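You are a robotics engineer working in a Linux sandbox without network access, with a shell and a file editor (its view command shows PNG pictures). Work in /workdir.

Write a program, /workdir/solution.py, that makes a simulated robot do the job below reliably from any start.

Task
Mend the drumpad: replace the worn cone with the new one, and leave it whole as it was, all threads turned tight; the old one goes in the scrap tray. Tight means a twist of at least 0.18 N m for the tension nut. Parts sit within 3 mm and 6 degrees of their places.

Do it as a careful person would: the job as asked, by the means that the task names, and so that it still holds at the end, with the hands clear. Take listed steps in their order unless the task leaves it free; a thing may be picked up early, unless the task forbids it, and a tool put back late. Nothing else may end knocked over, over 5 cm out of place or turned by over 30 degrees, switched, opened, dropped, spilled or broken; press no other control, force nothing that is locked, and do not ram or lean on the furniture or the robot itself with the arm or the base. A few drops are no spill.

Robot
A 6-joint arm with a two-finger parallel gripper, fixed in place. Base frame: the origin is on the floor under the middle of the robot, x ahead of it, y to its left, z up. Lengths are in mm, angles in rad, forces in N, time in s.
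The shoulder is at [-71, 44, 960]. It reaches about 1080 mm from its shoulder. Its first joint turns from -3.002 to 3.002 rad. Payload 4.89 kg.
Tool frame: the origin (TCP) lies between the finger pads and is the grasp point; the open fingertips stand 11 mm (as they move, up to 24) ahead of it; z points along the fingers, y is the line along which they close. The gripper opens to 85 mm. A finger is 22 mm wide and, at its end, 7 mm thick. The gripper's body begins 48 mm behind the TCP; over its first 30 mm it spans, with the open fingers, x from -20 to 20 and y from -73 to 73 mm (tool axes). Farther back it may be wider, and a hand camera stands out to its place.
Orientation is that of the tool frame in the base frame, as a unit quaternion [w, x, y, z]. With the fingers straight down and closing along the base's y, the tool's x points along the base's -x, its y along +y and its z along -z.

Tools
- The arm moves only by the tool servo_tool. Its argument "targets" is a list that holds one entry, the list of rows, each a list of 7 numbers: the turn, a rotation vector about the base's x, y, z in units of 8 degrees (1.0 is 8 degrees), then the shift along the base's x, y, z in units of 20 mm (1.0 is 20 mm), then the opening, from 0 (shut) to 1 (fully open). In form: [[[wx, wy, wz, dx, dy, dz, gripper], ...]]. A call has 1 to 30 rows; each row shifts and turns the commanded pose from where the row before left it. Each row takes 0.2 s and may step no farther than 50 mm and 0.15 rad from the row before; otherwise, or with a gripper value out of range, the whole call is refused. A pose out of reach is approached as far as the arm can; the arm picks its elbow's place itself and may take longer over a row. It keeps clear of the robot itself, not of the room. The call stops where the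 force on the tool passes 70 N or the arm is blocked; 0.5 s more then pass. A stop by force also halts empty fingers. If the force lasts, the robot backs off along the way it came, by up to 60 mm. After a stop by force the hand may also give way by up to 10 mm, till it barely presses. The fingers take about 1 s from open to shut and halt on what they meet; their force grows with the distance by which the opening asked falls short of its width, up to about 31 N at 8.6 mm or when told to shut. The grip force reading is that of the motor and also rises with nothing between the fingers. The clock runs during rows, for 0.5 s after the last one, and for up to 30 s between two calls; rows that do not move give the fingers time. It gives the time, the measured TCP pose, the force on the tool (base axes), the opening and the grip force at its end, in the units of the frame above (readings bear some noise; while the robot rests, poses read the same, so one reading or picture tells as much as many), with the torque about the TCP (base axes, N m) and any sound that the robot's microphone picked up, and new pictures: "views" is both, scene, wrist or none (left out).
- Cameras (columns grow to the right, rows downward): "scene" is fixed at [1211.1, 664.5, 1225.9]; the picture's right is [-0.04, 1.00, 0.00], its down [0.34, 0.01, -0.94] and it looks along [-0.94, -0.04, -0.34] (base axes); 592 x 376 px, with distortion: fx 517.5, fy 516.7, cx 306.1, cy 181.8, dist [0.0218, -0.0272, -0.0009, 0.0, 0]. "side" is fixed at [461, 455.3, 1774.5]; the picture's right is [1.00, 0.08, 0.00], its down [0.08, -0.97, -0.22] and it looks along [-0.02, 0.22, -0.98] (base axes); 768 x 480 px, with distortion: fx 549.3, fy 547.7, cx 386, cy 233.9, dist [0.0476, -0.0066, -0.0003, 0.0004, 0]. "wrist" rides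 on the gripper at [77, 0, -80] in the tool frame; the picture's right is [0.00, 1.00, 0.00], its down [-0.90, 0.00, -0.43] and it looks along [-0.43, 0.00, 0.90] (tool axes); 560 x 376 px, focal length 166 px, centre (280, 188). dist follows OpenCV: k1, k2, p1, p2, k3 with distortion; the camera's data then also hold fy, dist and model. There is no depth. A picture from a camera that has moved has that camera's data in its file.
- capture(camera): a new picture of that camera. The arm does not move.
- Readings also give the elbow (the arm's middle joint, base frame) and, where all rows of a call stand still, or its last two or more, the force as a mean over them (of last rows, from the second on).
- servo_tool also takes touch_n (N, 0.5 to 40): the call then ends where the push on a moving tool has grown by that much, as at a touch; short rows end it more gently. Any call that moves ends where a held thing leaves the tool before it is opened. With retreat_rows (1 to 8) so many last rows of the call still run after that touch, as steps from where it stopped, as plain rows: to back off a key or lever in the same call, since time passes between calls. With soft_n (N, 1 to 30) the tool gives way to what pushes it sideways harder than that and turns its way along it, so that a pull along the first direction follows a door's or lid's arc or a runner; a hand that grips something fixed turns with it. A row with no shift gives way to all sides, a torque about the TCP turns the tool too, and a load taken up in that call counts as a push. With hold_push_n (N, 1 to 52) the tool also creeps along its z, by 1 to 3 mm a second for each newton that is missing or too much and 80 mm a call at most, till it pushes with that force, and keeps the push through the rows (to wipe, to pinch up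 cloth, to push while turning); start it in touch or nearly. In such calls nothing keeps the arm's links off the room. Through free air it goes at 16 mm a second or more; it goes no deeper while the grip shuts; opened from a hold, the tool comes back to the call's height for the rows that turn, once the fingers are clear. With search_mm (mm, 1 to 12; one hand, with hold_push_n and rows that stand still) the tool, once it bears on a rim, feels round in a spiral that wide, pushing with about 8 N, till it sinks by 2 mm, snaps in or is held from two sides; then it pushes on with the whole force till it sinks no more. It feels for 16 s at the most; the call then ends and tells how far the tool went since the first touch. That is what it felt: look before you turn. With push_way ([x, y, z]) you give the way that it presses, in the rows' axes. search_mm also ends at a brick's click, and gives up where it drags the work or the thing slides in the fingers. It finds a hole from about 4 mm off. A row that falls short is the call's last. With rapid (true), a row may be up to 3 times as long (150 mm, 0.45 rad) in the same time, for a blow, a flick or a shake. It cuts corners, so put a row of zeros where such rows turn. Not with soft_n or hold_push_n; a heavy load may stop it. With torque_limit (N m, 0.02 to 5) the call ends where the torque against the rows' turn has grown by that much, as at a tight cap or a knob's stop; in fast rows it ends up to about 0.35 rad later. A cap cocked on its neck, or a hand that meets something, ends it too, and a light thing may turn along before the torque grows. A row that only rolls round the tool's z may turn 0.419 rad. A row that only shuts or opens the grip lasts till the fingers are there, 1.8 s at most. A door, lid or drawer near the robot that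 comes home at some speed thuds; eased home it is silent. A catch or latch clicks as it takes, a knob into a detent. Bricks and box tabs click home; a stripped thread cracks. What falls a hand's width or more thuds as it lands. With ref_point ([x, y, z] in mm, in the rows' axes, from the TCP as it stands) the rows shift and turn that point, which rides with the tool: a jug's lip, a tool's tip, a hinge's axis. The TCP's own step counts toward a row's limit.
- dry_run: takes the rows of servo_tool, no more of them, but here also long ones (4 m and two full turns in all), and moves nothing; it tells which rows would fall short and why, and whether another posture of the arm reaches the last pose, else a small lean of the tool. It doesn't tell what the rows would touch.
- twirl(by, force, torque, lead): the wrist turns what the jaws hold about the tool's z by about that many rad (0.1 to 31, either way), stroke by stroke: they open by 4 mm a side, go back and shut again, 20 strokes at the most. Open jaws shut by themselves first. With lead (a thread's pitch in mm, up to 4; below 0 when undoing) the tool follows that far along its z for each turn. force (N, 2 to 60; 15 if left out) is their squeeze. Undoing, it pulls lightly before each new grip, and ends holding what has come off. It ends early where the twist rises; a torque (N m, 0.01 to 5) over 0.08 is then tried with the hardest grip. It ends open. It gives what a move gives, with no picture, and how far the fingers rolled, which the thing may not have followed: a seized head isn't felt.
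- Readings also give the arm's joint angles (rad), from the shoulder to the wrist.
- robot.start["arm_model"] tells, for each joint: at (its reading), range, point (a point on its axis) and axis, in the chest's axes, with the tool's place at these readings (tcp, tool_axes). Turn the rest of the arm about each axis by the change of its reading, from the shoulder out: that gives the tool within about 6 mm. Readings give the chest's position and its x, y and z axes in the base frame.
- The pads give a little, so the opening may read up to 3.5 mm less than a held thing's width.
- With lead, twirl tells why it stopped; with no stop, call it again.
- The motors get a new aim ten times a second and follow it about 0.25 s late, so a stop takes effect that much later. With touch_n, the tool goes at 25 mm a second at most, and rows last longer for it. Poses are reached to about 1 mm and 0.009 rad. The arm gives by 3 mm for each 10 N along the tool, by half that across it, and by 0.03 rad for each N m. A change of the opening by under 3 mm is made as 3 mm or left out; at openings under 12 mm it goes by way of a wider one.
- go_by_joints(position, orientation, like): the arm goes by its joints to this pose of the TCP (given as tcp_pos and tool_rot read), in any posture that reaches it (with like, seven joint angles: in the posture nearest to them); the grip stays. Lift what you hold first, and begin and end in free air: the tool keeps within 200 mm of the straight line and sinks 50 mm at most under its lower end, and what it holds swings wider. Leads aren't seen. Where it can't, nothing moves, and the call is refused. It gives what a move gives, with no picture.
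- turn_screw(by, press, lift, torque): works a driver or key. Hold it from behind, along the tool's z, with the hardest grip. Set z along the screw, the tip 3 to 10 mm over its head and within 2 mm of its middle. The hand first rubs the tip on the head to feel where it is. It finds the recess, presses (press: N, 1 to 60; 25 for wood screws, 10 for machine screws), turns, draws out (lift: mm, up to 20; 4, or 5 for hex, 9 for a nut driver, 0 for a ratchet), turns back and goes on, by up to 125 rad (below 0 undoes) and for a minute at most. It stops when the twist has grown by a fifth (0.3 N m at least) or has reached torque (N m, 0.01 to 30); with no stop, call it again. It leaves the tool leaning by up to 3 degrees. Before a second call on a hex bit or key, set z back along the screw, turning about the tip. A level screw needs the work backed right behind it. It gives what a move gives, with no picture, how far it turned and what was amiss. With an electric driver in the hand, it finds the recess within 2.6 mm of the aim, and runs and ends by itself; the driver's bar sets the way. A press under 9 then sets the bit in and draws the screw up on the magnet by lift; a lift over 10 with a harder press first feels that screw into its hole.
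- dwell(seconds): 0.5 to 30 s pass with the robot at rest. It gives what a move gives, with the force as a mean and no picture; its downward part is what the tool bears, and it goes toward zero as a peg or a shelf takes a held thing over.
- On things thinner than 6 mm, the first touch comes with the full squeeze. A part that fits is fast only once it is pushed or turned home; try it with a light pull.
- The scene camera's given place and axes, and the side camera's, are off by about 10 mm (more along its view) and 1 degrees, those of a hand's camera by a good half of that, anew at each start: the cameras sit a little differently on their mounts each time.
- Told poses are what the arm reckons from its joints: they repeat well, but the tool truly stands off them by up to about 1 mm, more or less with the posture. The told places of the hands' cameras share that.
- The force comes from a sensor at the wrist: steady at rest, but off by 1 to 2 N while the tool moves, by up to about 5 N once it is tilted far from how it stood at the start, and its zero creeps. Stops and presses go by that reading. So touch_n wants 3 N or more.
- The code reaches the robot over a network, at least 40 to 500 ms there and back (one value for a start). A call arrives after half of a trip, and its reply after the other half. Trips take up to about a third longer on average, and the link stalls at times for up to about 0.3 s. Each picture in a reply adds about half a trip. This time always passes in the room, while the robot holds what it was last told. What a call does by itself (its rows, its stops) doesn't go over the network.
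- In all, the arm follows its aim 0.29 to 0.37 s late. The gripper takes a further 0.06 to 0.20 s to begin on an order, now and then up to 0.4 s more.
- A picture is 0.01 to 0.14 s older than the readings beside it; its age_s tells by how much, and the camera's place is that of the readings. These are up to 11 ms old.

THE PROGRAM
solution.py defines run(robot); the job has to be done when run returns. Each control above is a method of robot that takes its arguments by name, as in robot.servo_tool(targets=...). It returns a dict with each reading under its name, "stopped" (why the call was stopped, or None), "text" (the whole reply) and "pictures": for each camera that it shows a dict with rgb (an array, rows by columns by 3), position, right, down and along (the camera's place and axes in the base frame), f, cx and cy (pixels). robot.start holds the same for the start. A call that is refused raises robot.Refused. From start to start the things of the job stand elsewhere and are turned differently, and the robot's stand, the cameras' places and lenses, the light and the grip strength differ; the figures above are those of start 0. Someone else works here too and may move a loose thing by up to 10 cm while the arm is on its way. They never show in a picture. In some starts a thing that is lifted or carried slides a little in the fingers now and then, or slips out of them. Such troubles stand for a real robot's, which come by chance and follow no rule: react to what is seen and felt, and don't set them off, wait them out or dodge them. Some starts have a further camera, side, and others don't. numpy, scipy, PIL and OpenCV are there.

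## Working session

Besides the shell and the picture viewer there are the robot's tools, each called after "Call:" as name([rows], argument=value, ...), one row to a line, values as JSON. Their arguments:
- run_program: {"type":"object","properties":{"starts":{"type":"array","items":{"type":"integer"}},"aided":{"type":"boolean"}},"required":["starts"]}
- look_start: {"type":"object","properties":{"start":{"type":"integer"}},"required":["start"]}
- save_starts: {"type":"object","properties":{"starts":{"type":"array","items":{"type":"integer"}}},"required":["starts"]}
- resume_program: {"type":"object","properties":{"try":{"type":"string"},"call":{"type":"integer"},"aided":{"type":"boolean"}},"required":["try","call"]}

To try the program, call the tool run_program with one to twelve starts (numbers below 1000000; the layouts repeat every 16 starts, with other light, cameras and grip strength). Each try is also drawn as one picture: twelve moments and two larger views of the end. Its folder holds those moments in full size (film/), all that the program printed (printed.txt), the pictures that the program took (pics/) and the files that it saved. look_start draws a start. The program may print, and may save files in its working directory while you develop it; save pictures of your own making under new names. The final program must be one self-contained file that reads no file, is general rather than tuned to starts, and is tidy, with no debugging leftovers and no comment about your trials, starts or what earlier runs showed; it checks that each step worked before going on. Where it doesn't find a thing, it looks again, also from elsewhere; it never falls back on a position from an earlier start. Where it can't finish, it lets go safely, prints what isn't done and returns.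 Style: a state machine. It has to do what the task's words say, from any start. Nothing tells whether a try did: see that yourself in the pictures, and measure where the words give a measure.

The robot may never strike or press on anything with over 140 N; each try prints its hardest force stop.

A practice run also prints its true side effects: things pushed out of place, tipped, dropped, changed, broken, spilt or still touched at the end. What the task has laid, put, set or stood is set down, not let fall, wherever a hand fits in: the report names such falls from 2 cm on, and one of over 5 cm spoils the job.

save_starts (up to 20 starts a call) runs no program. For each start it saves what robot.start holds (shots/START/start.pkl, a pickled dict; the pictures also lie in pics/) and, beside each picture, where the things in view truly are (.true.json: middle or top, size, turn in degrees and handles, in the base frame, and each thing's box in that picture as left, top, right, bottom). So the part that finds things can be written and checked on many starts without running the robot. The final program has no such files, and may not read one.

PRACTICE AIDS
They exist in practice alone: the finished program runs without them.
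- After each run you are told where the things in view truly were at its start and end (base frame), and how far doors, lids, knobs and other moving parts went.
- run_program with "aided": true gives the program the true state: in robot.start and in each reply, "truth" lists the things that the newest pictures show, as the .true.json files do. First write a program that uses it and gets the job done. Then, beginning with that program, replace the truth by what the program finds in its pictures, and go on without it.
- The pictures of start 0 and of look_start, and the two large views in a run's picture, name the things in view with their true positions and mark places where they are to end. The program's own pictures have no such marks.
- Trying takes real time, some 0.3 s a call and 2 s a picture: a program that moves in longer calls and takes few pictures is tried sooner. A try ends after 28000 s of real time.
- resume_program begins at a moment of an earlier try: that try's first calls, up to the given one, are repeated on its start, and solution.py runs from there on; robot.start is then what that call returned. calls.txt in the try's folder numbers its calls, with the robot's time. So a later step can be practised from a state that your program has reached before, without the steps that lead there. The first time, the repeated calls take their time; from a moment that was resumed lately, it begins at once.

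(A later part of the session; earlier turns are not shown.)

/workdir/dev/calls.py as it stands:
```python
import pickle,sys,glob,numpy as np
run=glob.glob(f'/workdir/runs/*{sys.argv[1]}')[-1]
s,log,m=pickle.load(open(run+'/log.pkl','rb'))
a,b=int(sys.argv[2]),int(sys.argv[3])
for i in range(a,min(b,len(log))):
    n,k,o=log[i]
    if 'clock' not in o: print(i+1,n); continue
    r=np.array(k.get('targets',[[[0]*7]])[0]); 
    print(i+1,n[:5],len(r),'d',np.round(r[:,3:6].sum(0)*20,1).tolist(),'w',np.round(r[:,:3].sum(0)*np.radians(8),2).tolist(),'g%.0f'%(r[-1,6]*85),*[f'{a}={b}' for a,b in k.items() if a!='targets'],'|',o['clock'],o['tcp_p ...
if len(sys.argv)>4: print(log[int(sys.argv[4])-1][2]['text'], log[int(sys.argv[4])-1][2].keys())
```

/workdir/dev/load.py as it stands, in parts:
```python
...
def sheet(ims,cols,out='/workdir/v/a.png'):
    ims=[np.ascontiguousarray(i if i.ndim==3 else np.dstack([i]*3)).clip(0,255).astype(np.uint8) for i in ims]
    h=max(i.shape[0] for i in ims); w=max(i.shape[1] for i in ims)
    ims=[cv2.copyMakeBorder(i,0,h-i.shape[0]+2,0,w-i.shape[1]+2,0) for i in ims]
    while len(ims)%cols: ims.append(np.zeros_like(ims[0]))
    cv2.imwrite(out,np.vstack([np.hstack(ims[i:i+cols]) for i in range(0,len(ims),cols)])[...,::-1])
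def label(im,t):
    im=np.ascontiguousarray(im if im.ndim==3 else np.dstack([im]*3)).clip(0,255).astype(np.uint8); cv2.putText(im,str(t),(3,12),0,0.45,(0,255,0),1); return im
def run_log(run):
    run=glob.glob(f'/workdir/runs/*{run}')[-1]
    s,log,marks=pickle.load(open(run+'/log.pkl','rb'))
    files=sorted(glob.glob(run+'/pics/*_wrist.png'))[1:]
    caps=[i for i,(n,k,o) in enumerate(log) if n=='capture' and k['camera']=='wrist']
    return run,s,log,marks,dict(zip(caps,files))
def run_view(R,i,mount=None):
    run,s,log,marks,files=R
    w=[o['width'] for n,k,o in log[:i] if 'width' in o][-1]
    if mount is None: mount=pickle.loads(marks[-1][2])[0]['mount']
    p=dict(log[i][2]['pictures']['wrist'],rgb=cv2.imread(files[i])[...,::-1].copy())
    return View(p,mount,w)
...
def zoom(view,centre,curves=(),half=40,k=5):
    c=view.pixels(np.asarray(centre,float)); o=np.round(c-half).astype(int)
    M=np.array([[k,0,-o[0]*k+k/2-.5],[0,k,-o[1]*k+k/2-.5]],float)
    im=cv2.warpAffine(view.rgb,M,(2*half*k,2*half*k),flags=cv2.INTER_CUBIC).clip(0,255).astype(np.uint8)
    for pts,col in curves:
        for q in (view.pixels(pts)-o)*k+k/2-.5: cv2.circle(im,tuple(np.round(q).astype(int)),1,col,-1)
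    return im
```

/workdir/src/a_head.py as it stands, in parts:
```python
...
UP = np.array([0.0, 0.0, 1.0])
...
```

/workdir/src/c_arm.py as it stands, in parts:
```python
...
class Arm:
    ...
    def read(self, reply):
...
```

```bash
cd /workdir; cat runs/016_start74/notes.txt; echo; grep -v "recover" runs/016_start79/notes.txt | grep -v '^ *File\|^    \|^Traceback\|^$' | head -130
```

```text
   0 #0 > find_drum first nut
   7 #4 > measure_drum first nut
  26 #16 drum [  2.208   1.433  -2.428  -0.006   0.005   0.001 329.274 822.921 739.183   0.26 ] 1.0 2.153
  35 #20 bench 740.1 140.0 0.0 294.0 198.0 378.0
  35 #20 first tray [266.77  615.427 740.1  ] 0.806
  35 #20 first new cone [483.02  804.677 758.1  ] 0.539
  35 #20 > undo_nut first nut
  35 #20 stroke first nut 0.2 -1.568 1.282
 204 #62 > put_aside first nut
 204 #62 aside first nut [-113.3     84.636] 0.0 0.199
 217 #66 down first nut True [-0.088  0.504 -0.1  ] 24.9
 220 #69 confirm first nut 1 [-0.5 -1.   0. ] 0.29
 220 #69 > undo_nut second nut
 220 #69 stroke second nut 0.0 -2.85 2.85
 297 #97 > put_aside second nut
 297 #97 aside second nut [-141.421   -0.271] 0.0 0.004
 305 #100 down second nut True [-0.067 -0.043 -0.2  ] 25.5
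 307 #103 confirm second nut 1 [-0.5 -0.5  0. ] 0.304
 307 #103 > undo_nut third nut
 307 #103 stroke third nut 0.14 -1.282 0.997
 495 #154 > put_aside third nut
 495 #154 aside third nut [ -84.608 -127.442] 0.0 0.141
 506 #160 down third nut True [-0.158  0.297  0.4  ] 25.5
 509 #163 confirm third nut 1 [0.5 0.  0. ] 0.564
 509 #163 > take_stock bench
 517 #167 confirm tray 2 [-1.562 -0.625  0.   ] 0.87
 517 #167 confirm new cone 2 [0.938 0.    0.   ] 0.56
 517 #167 confirm first nut 2 [1.25  0.938 0.   ] 0.346
 517 #167 confirm second nut 2 [-0.625  0.312  0.   ] 0.31
 517 #167 confirm third nut 2 [-0.938  0.312  0.   ] 0.38
 517 #167 > make_room head
 517 #167 head aside [ 177.034 -134.011] ['new cone']
 517 #167 > take_piece new cone
 517 #167 grip new cone 13.993 -0.0 0.0
 522 #169 confirm new cone 1 [ 0.5  -0.75  0.  ] 0.868
 529 #173 !! take_piece Trouble('a move ended early: stopped in row 2: the held thing left the tool; the commanded pose is now the measured one')
 529 #173 > recover new cone
 533 #176 > search new cone
 541 #180 lead new cone [483.27  804.677 758.1  ] 0.0 0.58
 552 #186 close [483.27  804.427 758.1  ] 0.0 0.0 0.669
 552 #186 > take_piece new cone
 552 #186 grip new cone 13.899 -0.0 0.0
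 565 #193 > put_aside new cone
 565 #193 aside new cone [  21.525 -162.594] 0.0 0.002
 575 #199 down new cone True [ 0.054 -0.187 -0.002] 29.7
 578 #202 confirm new cone 1 [ 0.5 -1.   0. ] 0.819
 578 #202 > make_room head
 578 #202 head aside [ 177.034 -134.011] []
 578 #202 > take_head head
 586 #205 head seen [0.133 0.103 0.083] 0.001 1.0 [1.716]
 601 #213 held head [-0.299 -0.132 -2.192] [ 0.021 -0.021  0.   ] [-0.013  0.01   0.003] 1.0 [1.264]
 602 #215 held head [ 0.079  0.459 -0.32 ] [0. 0. 0.] [0.    0.006 0.   ] 1.0 [1.257]
 602 #215 > park_head head
 616 #221 down head True [ 0.271  0.02  -0.509] 9.7
 618 #224 head seen [ 0.249 -0.299  0.133] -0.001 1.0 [1.384]
 618 #224 > take_piece worn cone
 618 #224 grip worn cone 13.981 -0.0 0.0
 623 #226 confirm worn cone 1 [-1.    0.75  0.  ] 0.507
 629 #230 > scrap_cone worn cone
 634 #232 confirm tray 1 [-1.562 -3.75   0.   ] 0.844
 644 #237 down worn cone True [-0.274  0.253 -0.5  ] 29.7
 647 #240 confirm worn cone 1 [-0.5  0.   0. ] 0.522
 647 #240 > take_piece new cone
 647 #240 grip new cone 13.996 -0.0 0.0
 652 #242 confirm new cone 1 [-0.5   1.25  0.  ] 0.754
 658 #246 > seat_cone new cone
 669 #252 down new cone True [ 0.801 -0.167  3.2  ] 28.4
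 678 #258 cone top -0.4
 678 #258 > take_head head
 683 #260 head seen [ 0.042 -0.096 -0.153] 0.001 1.0 [1.367]
 696 #266 held head [ 0.374  0.064 -0.485] [0. 0. 0.] [-0.001  0.009  0.001] 1.0 [1.201]
 698 #268 held head [-0.514  0.171 -0.15 ] [0. 0. 0.] [-0.    -0.001  0.   ] 1.0 [1.234]
 698 #268 > fit_head head
 702 #270 held head [ 0.644 -0.197 -0.2  ] [0. 0. 0.] [-0.002  0.005 -0.005] 1.0 [1.243]
 712 #275 down head True [-0.364 -0.602 -0.481] 9.7
 716 #279 head seated [-1.018 -0.848  0.311] [ 0.007 -0.01  -0.002] 1.0
 716 #279 > take_piece third nut
 716 #279 grip third nut 13.996 0.14 0.0
 721 #281 confirm third nut 1 [0.   0.25 0.  ] 0.608
 729 #287 > start_nut third nut
 732 #289 confirm third nut 1 [-1.125  0.75   0.   ] 0.394
 732 #289 in hand True
 737 #291 down third nut True [ 0.404 -0.065  0.001] 25.5
 740 #292 > drive_nut third nut
 934 #352 seated -0.159 0.14
 934 #352 > tighten_nut third nut
 940 #356 twist -0.086 -0.18
 941 #357 twist 0.016 -0.11
 942 #358 twist 0.152 -0.26
 943 #359 twist 0.19 -0.32
 945 #361 > take_piece second nut
 945 #361 grip second nut 14.0 -0.0 0.0
 949 #363 confirm second nut 1 [ 0.5  -0.75  0.  ] 0.407
 957 #369 > start_nut second nut
 963 #371 confirm second nut 1 [-0.375 -0.375  0.   ] 0.326
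 963 #371 in hand True
 969 #374 down second nut True [0.491 0.411 0.1  ] 25.5
 971 #375 > drive_nut second nut
1036 #392 seated -0.0 0.05
1036 #392 > tighten_nut second nut
1041 #396 twist -0.908 -0.09
1042 #397 twist -0.77 -0.19
1043 #398 twist -0.688 -0.24
1044 #399 twist -0.642 -0.33
1046 #401 > take_piece first nut
1046 #401 grip first nut 13.748 0.2 0.0
1051 #403 confirm first nut 1 [0.5 0.5 0. ] 0.39
1056 #407 > start_nut first nut
1062 #409 confirm first nut 1 [0. 0. 0.] 0.344
1062 #409 in hand True
1070 #414 down first nut True [ 0.876 -0.2    0.2  ] 25.3
1073 #415 > drive_nut first nut
1239 #454 seated -0.206 0.18
1239 #454 > tighten_nut first nut
1244 #458 twist -0.372 -0.24
1245 #459 twist -0.33 -0.36
1248 #461 > take_stock bench
1256 #465 confirm tray 2 [ 0.    -3.438  0.   ] 0.872
1256 #465 confirm worn cone 2 [-0.938 -0.625  0.   ] 0.387
1256 #465 > withdraw 

   0 #0 > find_drum first nut
   6 #4 > measure_drum first nut
  25 #16 drum [ -3.902   4.844   7.143   0.001   0.002  -0.002 765.079 349.505 752.434   1.571] 1.0 1.625
  37 #20 bench 740.4 172.0 0.06 296.0 200.0 378.0
  37 #20 first tray [632.061 248.491 740.4  ] 0.89
  37 #20 first new cone [700.311 441.991 758.4  ] 0.383
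  37 #20 > undo_nut first nut
  37 #20 stroke first nut 0.0 -2.85 2.85
 119 #45 > put_aside first nut
 119 #45 aside first nut [ 79.952 120.032] 0.0 -0.004
 138 #52 down first nut True [0.147 0.059 0.1  ] 25.5
 141 #55 confirm first nut 1 [0.5 2.  0. ] 0.27
 141 #55 > undo_nut second nut
 141 #55 stroke second nut 0.0 -2.85 2.85
 208 #74 > put_aside second nut
 208 #74 aside second nut [-150.004    9.94 ] 0.0 0.002
 217 #78 down second nut True [ 0.525  0.279 -0.2  ] 25.5
 220 #81 confirm second nut 1 [1.5 1.  0. ] 0.343
 220 #81 > undo_nut third nut
 220 #81 stroke third nut 0.0 -2.85 2.85
 296 #102 > put_aside third nut
 296 #102 aside third nut [  90.048 -119.964] 0.0 0.004
 305 #106 down third nut True [0.127 0.088 0.1  ] 25.3
 308 #109 confirm third nut 1 [0. 0. 0.] 0.537
 308 #109 > take_stock bench
 316 #113 confirm tray 2 [-2.188  0.938  0.   ] 1.033
 316 #113 confirm new cone 2 [ 0.    -0.312  0.   ] 0.432
 316 #113 confirm first nut 2 [-0.312 -1.25   0.   ] 0.419
 316 #113 confirm second nut 2 [-1.562  0.     0.   ] 0.345
 316 #113 confirm third nut 2 [-1.25   0.938  0.   ] 0.283
 316 #113 > make_room head
 316 #113 head aside [200.     0.08] []
 316 #113 > take_head head
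 322 #115 head seen [0.48  0.17  0.283] -6.28 1.0 [2.341]
 335 #120 held head [-0.162  0.656 -4.865] [-0.    0.06  0.  ] [0.012 0.056 0.009] 1.0 [1.513]
 336 #122 held head [0.085 0.525 0.164] [0. 0. 0.] [ 0.002 -0.003  0.001] 1.0 [1.507]
 336 #122 > park_head head
 348 #126 down head True [ 0.415 -0.287 -0.214] 9.7
 350 #129 head seen [ 0.704 -0.811  0.191] 0.001 1.0 [1.772]
 350 #129 > take_piece worn cone
 350 #129 grip worn cone 13.994 -0.0 0.0
 355 #131 confirm worn cone 1 [-0.5   0.25  0.  ] 0.61
 364 #138 > scrap_cone worn cone
 368 #140 confirm tray 1 [-2.5    1.562  0.   ] 1.275
 379 #145 down worn cone True [ 0.464 -0.379 -0.6  ] 29.7
 382 #148 confirm worn cone 1 [ 1.  -0.5  0. ] 0.629
 382 #148 > take_piece new cone
 382 #148 grip new cone 12.935 -0.0 0.0
 388 #150 confirm new cone 1 [ 0.25 -1.    0.  ] 0.9
 400 #158 > seat_cone new cone
 408 #161 down new cone True [0.197 0.109 3.2  ] 29.9
 418 #167 cone top -0.3
 418 #167 > take_head head
 424 #169 head seen [-0.168 -0.068 -0.052] 0.001 1.0 [1.818]
 437 #175 held head [ 0.362  0.472 -0.762] [-0.057 -0.014 -0.   ] [-0.022  0.028  0.006] 0.996 [1.52]
 439 #177 held head [-0.131 -0.202  1.036] [0. 0. 0.] [0.003 0.004 0.003] 0.993 [1.432]
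 439 #177 > fit_head head
 443 #179 held head [-0.154  0.814 -1.298] [-0.05   0.001 -0.001] [-0.008  0.001  0.002] 0.875 [1.444]
 448 #181 down head True [-0.246 -0.475 10.494] 9.7
 449 #183 held head [ 0.742  0.286 -0.316] [ 0.001  0.03  -0.   ] [0.011 0.017 0.007] 0.625 [0.831]
 455 #187 down head True [ 0.476 -0.188 20.271] 9.7
 456 #189 held head [-0.585 -0.123 -0.157] [ 0.05  -0.001  0.003] [ 0.025 -0.015 -0.004] 0.854 [1.524]
 463 #191 down head True [-0.658 -0.031  1.381] 9.7
 468 #195 head seated [-0.958 -0.239  0.87 ] [ 0.014 -0.006 -0.007] 1.0
 468 #195 > take_piece third nut
 468 #195 grip third nut 13.922 -0.0 0.0
 471 #197 confirm third nut 1 [0.   0.25 0.  ] 0.679
 480 #204 > start_nut third nut
 484 #206 confirm third nut 1 [1.5  0.75 0.  ] 0.421
 484 #206 in hand True
 489 #208 down third nut True [-0.255 -0.311  0.198] 25.3
 491 #209 > drive_nut third nut
 558 #229 seated -0.025 0.02
 558 #229 > tighten_nut third nut
 564 #233 twist -0.737 -0.13
 565 #234 twist -0.606 -0.21
 566 #235 twist -0.543 -0.27
 569 #237 > take_piece second nut
 569 #237 grip second nut 13.854 -0.0 0.0
 573 #239 confirm second nut 1 [-2.   -0.75  0.  ] 0.383
 580 #244 > start_nut second nut
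 587 #246 confirm second nut 1 [0.75 0.75 0.  ] 0.312
 587 #246 in hand True
 593 #251 down second nut True [ 0.135 -0.202  8.002] 25.5
 600 #252 searched [-0.765 -0.302 -0.098]
 602 #253 > drive_nut second nut
 669 #271 seated 0.021 0.12
 669 #271 > tighten_nut second nut
 675 #275 twist -0.998 -0.13
 676 #276 twist -0.871 -0.26
 677 #277 twist -0.834 -0.31
 680 #279 > take_piece first nut
 680 #279 grip first nut 12.039 0.14 0.0
 684 #281 confirm first nut 1 [ 0.   -1.75  0.  ] 0.815
 691 #286 > start_nut first nut
 696 #288 confirm first nut 1 [1.125 0.75  0.   ] 0.322
 696 #288 in hand True
 703 #293 down first nut True [-0.449 -0.385  8.302] 25.5
 710 #294 searched [-1.149 -0.485 -0.098]
 713 #295 > drive_nut first nut
 793 #321 seated -0.006 -0.02
 793 #321 > tighten_nut first nut
 795 #322 !! tighten_nut Trouble("the hand can't turn back")
 800 #325 > search first nut
 808 #329 > drive_nut first nut
 808 #329 !!! drive_nut Traceback (most recent call last):
Refused: 1.0011764705882353 is not a number from 0 to 1
Refused: 1.0011764705882353 is not a number from 0 to 1
Refused: 1.0011764705882353 is not a number from 0 to 1
Refused: 1.0011764705882353 is not a number from 0 to 1
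Refused: 1.0011764705882353 is not a number from 0 to 1
Refused: 1.0011764705882353 is not a number from 0 to 1
Refused: 1.0011764705882353 is not a number from 0 to 1
Refused: 1.0011764705882353 is not a number from 0 to 1
Refused: 1.0011764705882353 is not a number from 0 to 1
Refused: 1.0011764705882353 is not a number from 0 to 1
Refused: 1.0011764705882353 is not a number from 0 to 1
Refused: 1.0011764705882353 is not a number from 0 to 1
Refused: 1.0011764705882353 is not a number from 0 to 1
Refused: 1.0011764705882353 is not a number from 0 to 1
Refused: 1.0011764705882353 is not a number from 0 to 1
Refused: 1.0011764705882353 is not a number from 0 to 1
```

```bash
cd /workdir && python dev/calls.py 016_start79 312 326 322 | cut -c1-260; echo; python dev/calls.py 016_start79 175 195 | cut -c1-240; python - <<'EOF'
import pickle
s,log,m=pickle.load(open('/workdir/runs/016_start79/log.pkl','rb'))
print(log[320][2]['text'])
for i in (176,178,182,188,194):
    print(i+1,[(t['name'],t['centre'],t.get('tilt'),t.get('yaw')) for t in log[i][2]['truth'] if t['name'] in('mesh head','drum hoop')])
EOF
```

```text
313 servo 1 d [-0.1, -0.2, 0.1] w [-0.0, -0.0, 0.0] g40 | 766.7 [765.3, 450.0, 844.2] F [-0.1, -0.1, -0.1] T -0.03 w 40.5 0.1 q6 -2.85  
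314 servo 1 d [-0.1, -0.2, 0.1] w [-0.0, -0.0, 0.0] g40 | 767.7 [764.7, 449.2, 845.2] F [-0.1, 0.1, -0.2] T -0.02 w 40.5 0.0 q6 -2.85  
315 servo 1 d [0.2, 0.1, -0.3] w [-0.0, -0.0, 0.0] g40 | 768.7 [764.6, 449.0, 844.0] F [-0.1, 0.5, 0.0] T -0.03 w 40.5 0.1 q6 -2.85  
316 servo 16 d [0.0, 0.0, -1.7] w [0.0, 0.0, -5.7] g0 torque_limit=0.1 | 774.9 [765.0, 449.2, 843.4] F [-3.2, -2.0, 3.0] T 0.0 w 25.5 32.8 q6 2.85  
317 servo 15 d [0.0, 0.0, 1.9] w [0.0, 0.0, 5.7] g40 | 779.5 [765.4, 449.6, 843.9] F [-0.7, 0.5, -0.2] T -0.03 w 40.5 0.0 q6 -2.85  
318 servo 16 d [0.0, 0.0, -1.7] w [0.0, 0.0, -5.7] g0 torque_limit=0.1 | 784.3 [765.3, 449.3, 842.9] F [-0.7, -0.8, 4.2] T 0.0 w 25.5 33.0 q6 2.85  
319 servo 15 d [0.0, 0.0, 1.9] w [0.0, 0.0, 5.7] g40 | 788.9 [765.3, 449.5, 842.5] F [-0.4, 0.1, -0.4] T -0.03 w 40.5 0.1 q6 -2.85  
320 servo 1 d [-0.1, 0.0, 1.7] w [0.0, -0.0, 0.0] g40 | 789.9 [765.1, 449.5, 844.5] F [-0.2, 0.3, -0.6] T -0.02 w 40.5 0.0 q6 -2.85  
321 servo 16 d [0.0, 0.0, -1.7] w [0.0, 0.0, -5.7] g0 torque_limit=0.1 | 793.1 [765.3, 449.5, 844.2] F [0.8, 1.3, 0.7] T 0.02 w 24.9 32.6 q6 -0.58 stopped in row 10: the torque grew by the amount asked; the  
322 servo 2 d [0.0, 0.0, 0.2] w [0.0, 0.0, 0.3] g40 | 795.0 [764.5, 448.9, 844.8] F [-0.5, 0.1, 0.0] T -0.02 w 40.0 0.0 q6 -1.01  
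323 servo 2 d [0.0, 0.0, 0.0] w [0.0, 0.0, 0.0] g40 | 796.2 [764.5, 448.8, 844.8] F [-0.2, 0.3, -0.1] T -0.02 w 40.0 0.0 q6 -1.01  
324 servo 1 d [0.0, 0.0, 0.0] w [0.0, 0.0, 0.0] g54 | 797.4 [764.5, 448.8, 844.8] F [-0.2, 0.1, 0.0] T -0.01 w 53.9 0.0 q6 -1.01  
325 servo 7 d [0.0, 0.0, 28.0] w [0.0, 0.0, 0.0] g54 touch_n=15.0 | 799.5 [764.5, 448.8, 872.5] F [-0.6, 0.4, -0.4] T -0.03 w 53.9 0.0 q6 -1.01  
326 servo 8 d [0.6, 0.6, 107.6] w [0.01, 0.0, 0.56] g85 | 801.9 [765.2, 448.9, 979.9] F [-0.5, 0.2, -0.2] T -0.02 w 85.1 0.2 q6 -1.57  
clock: 795.0
tcp_pos: [764.5, 448.9, 844.8]
tool_rot: [-0.002, -0.651, 0.759, -0.003]
wrist_force: [-0.5, 0.1, 0.0]
wrist_torque: [-0.03, -0.06, -0.02]
width: 40.0
finger_force: 0.0
joint angles: [0.408, 0.969, 0.0, 0.897, 1.862, 1.576, -1.011]
elbow: [379.0, 144.9, 1201.1]
joints allow a turn about the tool's z of: [4.014, -1.92]
chest position: [-0.1, 0.1, 960.0]
chest axes: [[1.0, 0.0, 0.0], [0.0, 1.0, 0.0], [0.0, 0.0, 1.0]] dict_keys(['stopped', 'text', 'clock', 'tcp_pos', 'tool_rot', 'wrist_force', 'wrist_torque', 'width', 'finger_force', 'joint angles', 'elbow', "joints allow a turn about the tool's z of", 'chest p

176 servo 1 d [-1.3, -0.5, 3.9] w [0.02, -0.02, -0.01] g0 | 438.6 [905.6, 290.1, 813.0] F [-0.1, -0.1, -2.3] T -0.02 w 9.7 32.8 q6 -2.17  
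177 capture
178 servo 15 d [-224.0, 60.4, 51.0] w [-0.01, -0.0, -0.79] g0 | 442.9 [682.5, 350.7, 864.4] F [-0.1, -0.1, -1.6] T 0.0 w 9.7 32.9 q6 -1.23  
179 capture
180 servo 1 d [-0.0, -0.9, -13.8] w [0.01, -0.0, -0.0] g0 | 444.4 [682.3, 349.3, 850.3] F [-0.6, -0.4, -1.4] T -0.01 w 9.7 32.7 q6 -1.24  
181 servo 28 d [0.0, 0.0, -32.9] w [0.0, 0.0, 0.0] g0 touch_n=3.5 | 448.3 [682.0, 349.2, 834.0] F [-0.6, -0.3, -1.3] T 0.0 w 9.7 32.5 q6 -1.24 stopped in row 16: the force on the tool changed by as much  
182 servo 1 d [0.2, 0.5, 31.5] w [-0.01, -0.0, -0.0] g0 | 449.3 [682.1, 350.0, 866.0] F [-0.3, 0.1, -1.9] T -0.03 w 9.7 33.1 q6 -1.22  
183 capture
184 servo 1 d [-1.1, 0.4, -16.3] w [-0.01, -0.02, -0.01] g0 | 450.8 [681.7, 350.8, 849.9] F [-0.4, -0.1, -1.2] T -0.01 w 9.7 32.8 q6 -1.22  
185 servo 1 d [-0.2, -0.2, -0.2] w [0.0, -0.0, -0.0] g0 | 451.8 [681.6, 350.7, 849.9] F [-0.4, -0.6, -1.3] T -0.02 w 9.7 32.7 q6 -1.22  
186 servo 1 d [-0.2, -0.2, -0.2] w [0.0, -0.0, -0.0] g0 | 452.8 [681.0, 350.1, 849.2] F [0.3, 0.0, -1.6] T -0.02 w 9.7 32.6 q6 -1.22  
187 servo 28 d [0.0, 0.0, -32.9] w [0.0, 0.0, 0.0] g0 touch_n=3.5 | 454.9 [681.6, 350.0, 842.7] F [-0.1, -0.8, -1.9] T 0.0 w 9.7 32.8 q6 -1.22 stopped in row 7: the force on the tool changed by as much a 
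188 servo 1 d [-0.5, 0.2, 21.7] w [0.0, -0.0, -0.0] g0 | 455.9 [680.5, 350.8, 864.9] F [-0.6, 0.0, -1.6] T -0.02 w 9.7 32.6 q6 -1.21  
189 capture
190 servo 1 d [1.2, 0.1, -13.8] w [-0.03, 0.02, 0.01] g0 | 457.4 [682.1, 350.8, 851.3] F [-0.6, -0.1, -1.3] T -0.01 w 9.7 32.8 q6 -1.22  
191 servo 28 d [0.0, 0.0, -33.2] w [0.0, 0.0, 0.0] g0 touch_n=3.5 | 463.0 [681.4, 350.5, 825.2] F [-0.1, -0.1, -0.6] T 0.02 w 9.7 32.6 q6 -1.22 stopped in row 25: the force on the tool changed by as much  
192 servo 1 d [0.0, 0.0, 0.0] w [0.0, 0.0, 0.0] g30 | 464.4 [681.6, 350.5, 825.6] F [-0.4, -0.1, -0.2] T 0.0 w 29.7 0.1 q6 -1.22  
193 servo 2 d [0.0, 0.0, 30.0] w [0.0, 0.0, -0.0] g30 | 465.6 [681.6, 350.5, 855.7] F [-0.3, -0.3, -0.3] T -0.01 w 29.7 0.0 q6 -1.21  
194 servo 6 d [83.5, -1.0, 34.9] w [0.04, 0.04, -0.06] g85 | 467.6 [764.7, 349.5, 890.7] F [-0.4, -0.2, 0.2] T -0.01 w 85.1 0.1 q6 -1.21  
195 capture
clock: 793.1
tcp_pos: [765.3, 449.5, 844.2]
tool_rot: [-0.003, -0.475, 0.88, -0.003]
wrist_force: [0.8, 1.3, 0.7]
wrist_torque: [0.04, -0.17, 0.02]
width: 24.9
finger_force: 32.6
joint angles: [0.408, 0.974, 0.0, 0.888, 1.857, 1.576, -0.583]
elbow: [379.9, 146.0, 1199.1]
joints allow a turn about the tool's z of: [3.665, -2.269]
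chest position: [-0.1, 0.1, 960.0]
chest axes: [[1.0, 0.0, 0.0], [0.0, 1.0, 0.0], [0.0, 0.0, 1.0]]
stopped in row 10: the torque grew by the amount asked; the commanded pose is now the measured one
177 [('mesh head', [964.0, 347.0, 790.0], 1, 45.0), ('drum hoop', [957.0, 356.0, 796.0], 1, 44.0)]
179 [('mesh head', [764.0, 350.0, 840.0], 1, -1.0), ('drum hoop', [765.0, 361.0, 846.0], 1, -1.0)]
183 [('mesh head', [764.0, 349.0, 844.0], 3, -1.0), ('drum hoop', [766.0, 360.0, 850.0], 3, -1.0)]
189 [('mesh head', [763.0, 349.0, 844.0], 3, -1.0), ('drum hoop', [764.0, 360.0, 850.0], 3, -1.0)]
195 [('mesh head', [763.0, 349.0, 800.0], 0, 0.0), ('drum hoop', [765.0, 360.0, 806.0], 0, -1.0)]
```

```bash
cd /workdir && python dev/calls.py 016_start74 169 176 | cut -c1-240; python dev/calls.py 016_start74 188 194 | cut -c1-240;  python dev/calls.py 016_start74 242 253 | cut -c1-240; python dev/calls.py 016_start79 152 162 | cut -c1-240; python - <<'EOF'
import pickle,glob
for run in sorted(glob.glob('/workdir/runs/015*')):
    s,log,m=pickle.load(open(run+'/log.pkl','rb')); out=[]
    for i,(n,k,o) in enumerate(log):
        if n=='servo_tool' and abs(k['targets'][0][-1][6]*85-28)<.1 and abs(log[i-1][1].get('targets',[[[0]*7]])[0][-1][6]*85-51)<.1: out.append([(log[j][2].get('width'),log[j][2].get('finger_force')) for j in (i,i+1,i+3)])
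    print(run[-2:],out)
EOF
```

```text
170 servo 1 d [0.3, -0.3, 0.3] w [0.0, 0.0, -0.0] g50 | 522.6 [483.2, 804.6, 802.3] F [-0.5, 0.2, -0.1] T 0.0 w 50.4 0.0 q6 1.60  
171 servo 8 d [0.0, 0.0, -33.8] w [0.0, 0.0, 0.0] g50 touch_n=6.0 | 524.9 [483.2, 804.7, 767.9] F [-0.7, 0.5, -0.2] T -0.01 w 50.4 0.1 q6 1.60  
172 servo 1 d [0.0, 0.0, 0.0] w [0.0, 0.0, 0.0] g28 | 527.2 [483.3, 804.8, 768.8] F [-0.6, 0.6, 0.4] T 0.0 w 29.9 12.3 q6 1.60 stopped in row 1: the held thing left the tool; the commande 
173 servo 2 d [0.0, 0.0, 14.0] w [-0.0, -0.0, 0.0] g28 | 528.9 [483.3, 804.6, 783.1] F [-0.5, 0.2, -0.3] T 0.0 w 28.8 0.4 q6 1.60 stopped in row 2: the held thing left the tool; the commande 
174 servo 2 d [0.0, 0.0, 0.0] w [0.0, 0.0, 0.0] g28 | 530.0 [483.3, 804.6, 783.1] F [-0.6, 0.5, -0.5] T -0.01 w 28.8 1.0 q6 1.60  
175 servo 1 d [0.0, 0.0, 0.0] w [0.0, 0.0, 0.0] g43 | 531.1 [483.3, 804.6, 783.2] F [-1.1, 0.2, -0.7] T -0.01 w 42.9 0.1 q6 1.60  
176 servo 8 d [0.0, 0.0, 28.1] w [0.0, 0.0, 0.0] g43 touch_n=15.0 | 533.4 [483.2, 804.8, 810.8] F [0.0, 0.2, 0.3] T -0.01 w 42.9 0.1 q6 1.60  
189 servo 1 d [0.0, -0.2, 0.2] w [-0.0, -0.0, 0.0] g50 | 558.3 [483.5, 803.9, 801.4] F [-0.4, 0.9, 0.2] T -0.01 w 50.4 0.2 q6 1.60  
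190 servo 1 d [-0.1, 0.2, 0.1] w [-0.0, -0.0, 0.0] g50 | 559.2 [483.2, 804.1, 801.2] F [-0.4, 0.7, -0.2] T -0.01 w 50.4 0.2 q6 1.59  
191 servo 8 d [0.0, 0.0, -33.4] w [0.0, 0.0, 0.0] g50 touch_n=6.0 | 561.6 [483.2, 804.0, 768.2] F [-0.5, 0.4, 0.8] T 0.01 w 50.4 0.1 q6 1.59  
192 servo 1 d [0.0, 0.0, 0.0] w [0.0, 0.0, 0.0] g28 | 563.5 [483.2, 804.1, 768.1] F [-0.3, 0.3, 0.2] T -0.01 w 32.8 8.9 q6 1.59 stopped in row 1: the held thing left the tool; the commande 
193 servo 2 d [0.0, 0.0, 14.0] w [-0.0, -0.0, 0.0] g28 | 564.6 [483.0, 803.8, 782.5] F [0.2, 0.7, -0.2] T -0.01 w 29.7 4.7 q6 1.59  
194 servo 10 d [-23.8, -81.2, 13.8] w [0.0, 0.0, 0.03] g28 | 567.6 [459.6, 722.5, 796.4] F [0.2, 0.0, 0.5] T 0.0 w 29.7 4.7 q6 1.52  
243 servo 1 d [-0.2, 0.7, -0.0] w [0.0, 0.0, -0.0] g50 | 652.6 [459.3, 722.7, 802.0] F [-0.4, 0.2, 0.1] T -0.01 w 49.9 0.0 q6 -0.20  
244 servo 8 d [0.0, 0.0, -33.7] w [0.0, 0.0, 0.0] g50 touch_n=6.0 | 654.9 [459.5, 722.5, 768.4] F [-0.7, 0.5, 0.8] T -0.01 w 49.5 0.0 q6 -0.20  
245 servo 1 d [0.0, 0.0, 0.0] w [0.0, 0.0, 0.0] g28 | 656.9 [459.5, 722.3, 767.9] F [-0.4, 0.1, 1.2] T 0.0 w 31.9 11.9 q6 -0.20 stopped in row 1: the held thing left the tool; the commande 
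246 servo 2 d [0.0, 0.0, 14.0] w [-0.0, -0.0, 0.0] g28 | 658.0 [459.6, 722.3, 781.9] F [-0.6, 0.3, 0.0] T -0.01 w 28.4 8.6 q6 -0.20  
247 servo 12 d [-130.4, 100.5, 47.0] w [-0.0, -0.0, -0.26] g28 | 661.2 [328.6, 822.7, 828.8] F [-0.3, 0.5, 1.1] T -0.01 w 28.4 7.6 q6 0.26  
248 servo 1 d [0.2, 0.0, -22.0] w [-0.0, -0.0, -0.0] g28 | 662.1 [328.7, 823.0, 807.4] F [-0.7, 0.7, 0.4] T -0.01 w 28.4 8.0 q6 0.26  
249 servo 1 d [0.2, -0.1, -0.2] w [-0.0, 0.0, -0.0] g28 | 663.1 [329.6, 823.3, 806.2] F [-0.1, -0.1, 0.4] T -0.01 w 28.4 7.9 q6 0.26  
250 servo 1 d [-0.2, -0.2, 0.3] w [-0.0, 0.0, -0.0] g28 | 664.0 [328.6, 823.0, 807.4] F [-0.2, 0.5, 0.1] T -0.02 w 28.4 8.2 q6 0.27  
251 servo 1 d [0.2, -0.1, -0.2] w [0.0, 0.0, 0.0] g28 | 664.9 [329.1, 822.1, 807.3] F [-0.3, -0.1, 0.3] T -0.01 w 28.4 7.8 q6 0.27  
252 servo 21 d [0.0, 0.0, -24.2] w [0.0, 0.0, 0.0] g28 touch_n=3.5 | 668.7 [329.9, 822.6, 792.1] F [-0.5, 1.6, 1.2] T 0.0 w 28.4 8.0 q6 0.27 stopped in row 16: the force on the tool changed by as much  
253 servo 1 d [0.0, 0.0, 0.0] w [0.0, 0.0, 0.0] g50 | 670.0 [329.8, 822.6, 792.1] F [-0.6, 1.2, 1.0] T 0.0 w 50.4 0.0 q6 0.26  
153 servo 8 d [0.0, 0.0, -33.4] w [0.0, 0.0, 0.0] g50 touch_n=6.0 | 392.6 [700.4, 440.8, 768.4] F [0.1, -0.3, 0.6] T -0.02 w 49.9 0.1 q6 1.20  
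154 servo 1 d [-0.0, 0.3, 0.0] w [-0.0, 0.0, -0.0] g50 | 393.6 [699.8, 441.5, 768.4] F [-0.8, -0.1, 0.5] T -0.01 w 49.9 0.0 q6 1.20  
155 servo 1 d [0.3, -0.0, 0.0] w [0.0, -0.0, -0.0] g50 | 394.6 [699.8, 441.4, 768.4] F [-0.4, -0.3, 0.4] T -0.01 w 49.9 0.0 q6 1.20  
156 servo 1 d [0.3, 0.0, 0.0] w [0.0, -0.0, -0.0] g50 | 395.6 [700.6, 441.7, 768.4] F [0.2, 0.0, 0.1] T -0.02 w 50.4 0.1 q6 1.20  
157 servo 1 d [0.0, 0.0, 0.0] w [0.0, 0.0, 0.0] g28 | 397.8 [700.6, 441.6, 768.0] F [-0.2, -0.3, 1.4] T -0.02 w 29.7 14.3 q6 1.20  
158 servo 2 d [0.0, 0.0, 14.0] w [0.0, 0.0, 0.0] g28 | 399.7 [700.6, 441.3, 782.4] F [-0.5, 0.0, -0.5] T -0.03 w 29.9 6.0 q6 1.20  
159 servo 13 d [64.6, -92.0, 46.6] w [-0.0, 0.0, 0.77] g28 | 403.1 [765.7, 349.8, 828.5] F [-0.2, 0.3, 0.0] T 0.0 w 29.9 6.0 q6 0.29  
160 servo 1 d [-0.2, -0.1, -21.8] w [-0.0, 0.0, 0.0] g28 | 404.1 [765.5, 349.5, 807.0] F [0.0, 0.1, 0.5] T -0.01 w 29.9 6.2 q6 0.29  
161 servo 20 d [0.0, 0.0, -24.0] w [0.0, 0.0, 0.0] g28 touch_n=3.5 | 407.9 [765.3, 349.6, 792.2] F [0.0, -0.2, 1.3] T -0.02 w 29.9 6.4 q6 0.29 stopped in row 16: the force on the tool changed by as much  
162 servo 1 d [0.0, 0.0, 0.0] w [0.0, 0.0, 0.0] g50 | 409.3 [765.2, 349.6, 792.2] F [-0.4, 0.0, 0.7] T -0.02 w 50.4 0.1 q6 0.29  
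49 [[(30.8, 7.7), (30.1, 4.0), (29.7, 4.2)], [(30.1, 4.7), (30.1, 4.4), (30.1, 4.9)]]
50 []
51 [[(30.4, 6.1), (30.0, 5.1), (30.0, 5.2)], [(29.6, 5.4), (29.6, 5.9), (29.6, 5.2)]]
52 []
54 []
55 [[(30.3, 6.4), (29.9, 5.0), (29.9, 4.7)], [(29.6, 5.4), (29.6, 5.4), (29.6, 5.1)]]Traceback (most recent call last):
  File "<stdin>", line 5, in <module>
IndexError: list index out of range
```

```bash
cd /workdir && grep -n -i "cone" dev/e[3-7].py | head -20; for r in 005 006 007 008; do echo == $r; grep -i -n "cone\|grip" runs/${r}_start5/printed.txt | head -12 | cut -c1-200; done; python dev/calls.py 015_start56 140 175 | grep -B2 -A3 "g28" | cut -c1-220 | head -30
python - <<'EOF'
exec(open('/workdir/dev/load.py').read())
R=run_log('016_start74'); m=np.array([2.208,1.433,-2.428,-0.006,0.005,0.001]); ims=[]
for i,c in ((168,(483.2,804.7,758)),(181,(483.2,804.7,758)),(225,(329.3,823,779)),(231,None),(239,(266,615,762)),(241,(459.5,722.4,758))):
    v=run_view(R,i,m)
    if c is None: c=np.array(R[2][i-1][2]['tcp_pos'])-UP*14
    ims.append(label(zoom(v,c,[],45,5),i))
sheet(ims,3)
EOF
```

```text
dev/e5.py:22:    a.move(a.p+[0,0,10],step=1,views='wrist'); a.show('up'); print(tr(a.last,'worn cone'))
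dev/e5.py:23:    a.move(a.p+[0,0,60],step=10,views='wrist'); a.show('up'); print(tr(a.last,'worn cone'))
dev/e6.py:13:    a.move(a.p+[0,0,10],step=1,views='wrist'); a.show('up'); print(tr(a.last,'worn cone'))
dev/e6.py:14:    a.move(a.p+[0,0,70],step=10,views='wrist'); a.show('up'); print(tr(a.last,'worn cone'))
dev/e6.py:18:    a.grip(0.55); a.move([224,548,870],views='wrist'); print(tr(a.last,'worn cone'))
dev/e6.py:22:    a.move([105,609,870],views='wrist'); print(tr(a.last,'new cone'))
dev/e6.py:23:    a.move(W(0,0,870),views='wrist'); print(tr(a.last,'new cone'))
dev/e6.py:25:    a.move(W(0,0,780),step=1,touch_n=3,views='wrist'); a.show('seat'); print(tr(a.last,'new cone'))
dev/e6.py:26:    a.grip(0.55); a.move(W(0,0,870),views='wrist'); print(tr(a.last,'new cone'))
== 005
== 006
11:[{'name': 'new cone', 'centre': [105.0, 609.0, 758.0], 'size': [35.0, 35.0, 36.0], 'yaw': 37.0, 'tilt': 0, 'foot_top_z': [740.0, 775.0]}, {'name': 'mesh head', 'centre': [475.0, 842.0, 748.0], 'siz
== 007
== 008
151 servo 1 d [-0.2, 0.0, 0.0] w [0.0, -0.0, -0.0] g51 | 367.7 [435.9, 649.6, 825.3] F [-0.1, 0.1, -0.2] T 0.02 w 51.2 0.0 q6 0.01  
152 servo 9 d [0.0, 0.0, -36.1] w [0.0, 0.0, 0.0] g51 touch_n=7.0 | 370.3 [436.0, 649.8, 789.1] F [0.5, -0.4, 0.3] T 0.04 w 51.2 0.1 q6 0.01  
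153 servo 1 d [0.0, 0.0, 0.0] w [0.0, 0.0, 0.0] g28 | 373.0 [435.9, 650.2, 791.8] F [0.2, 1.2, 5.7] T 0.01 w 29.6 5.6 q6 0.01  
154 servo 4 d [0.0, 0.0, 25.0] w [0.0, 0.0, 0.0] g28 | 374.6 [435.8, 650.0, 813.9] F [0.2, -0.4, -0.3] T 0.01 w 29.6 5.5 q6 0.01  
155 capture
156 servo 14 d [-31.8, -176.8, 6.1] w [-0.0, 0.0, -0.15] g28 | 378.4 [404.2, 472.4, 819.9] F [0.0, -0.2, -0.1] T 0.03 w 29.6 6.0 q6 -0.00  
157 capture
158 servo 2 d [0.0, 0.3, -35.9] w [-0.0, 0.0, -0.0] g28 | 379.8 [404.2, 472.2, 783.7] F [0.3, -0.2, 0.1] T 0.04 w 29.6 5.8 q6 -0.00  
159 servo 1 d [0.0, 0.3, 0.2] w [-0.0, 0.0, -0.0] g28 | 380.8 [404.4, 473.4, 783.6] F [-0.2, 0.0, -0.1] T 0.04 w 30.1 5.3 q6 0.00  
160 servo 14 d [0.0, 0.0, -15.8] w [0.0, 0.0, 0.0] g28 touch_n=3.5 | 383.7 [404.4, 473.3, 774.4] F [0.3, -0.3, 0.5] T 0.04 w 30.1 5.9 q6 -0.00 stopped in row 11: the force on the tool changed by as much  
161 servo 1 d [0.0, 0.0, 0.0] w [0.0, 0.0, 0.0] g46 | 385.1 [404.5, 473.3, 774.4] F [0.0, -0.2, 0.3] T 0.05 w 46.4 0.0 q6 -0.00  
162 servo 4 d [0.0, 0.0, 60.0] w [-0.0, 0.0, 0.0] g46 | 386.7 [404.3, 473.1, 834.5] F [-0.1, -0.3, -0.2] T 0.02 w 46.4 0.1 q6 -0.00  
163 capture
--
168 servo 1 d [0.2, 0.1, 0.1] w [-0.0, -0.0, 0.0] g51 | 393.7 [297.1, 629.4, 804.0] F [0.4, -0.3, 0.3] T 0.02 w 51.2 0.1 q6 1.40  
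169 servo 8 d [0.0, 0.0, -35.9] w [0.0, 0.0, 0.0] g51 touch_n=7.0 | 396.1 [296.9, 629.7, 768.6] F [0.1, 0.0, 0.1] T 0.03 w 51.2 0.0 q6 1.40  
170 servo 1 d [0.0, 0.0, 0.0] w [0.0, 0.0, 0.0] g28 | 398.4 [296.8, 629.6, 768.7] F [0.1, -0.4, -0.2] T 0.02 w 30.4 8.7 q6 1.40 stopped in row 1: the held thing left the tool; the commande 
171 servo 4 d [0.0, 0.0, 25.0] w [0.0, 0.0, -0.0] g28 | 399.8 [296.5, 629.4, 792.5] F [-0.2, -0.1, -0.5] T 0.02 w 28.0 0.1 q6 1.40 stopped in row 4: the held thing left the tool; the commande 
172 capture
```

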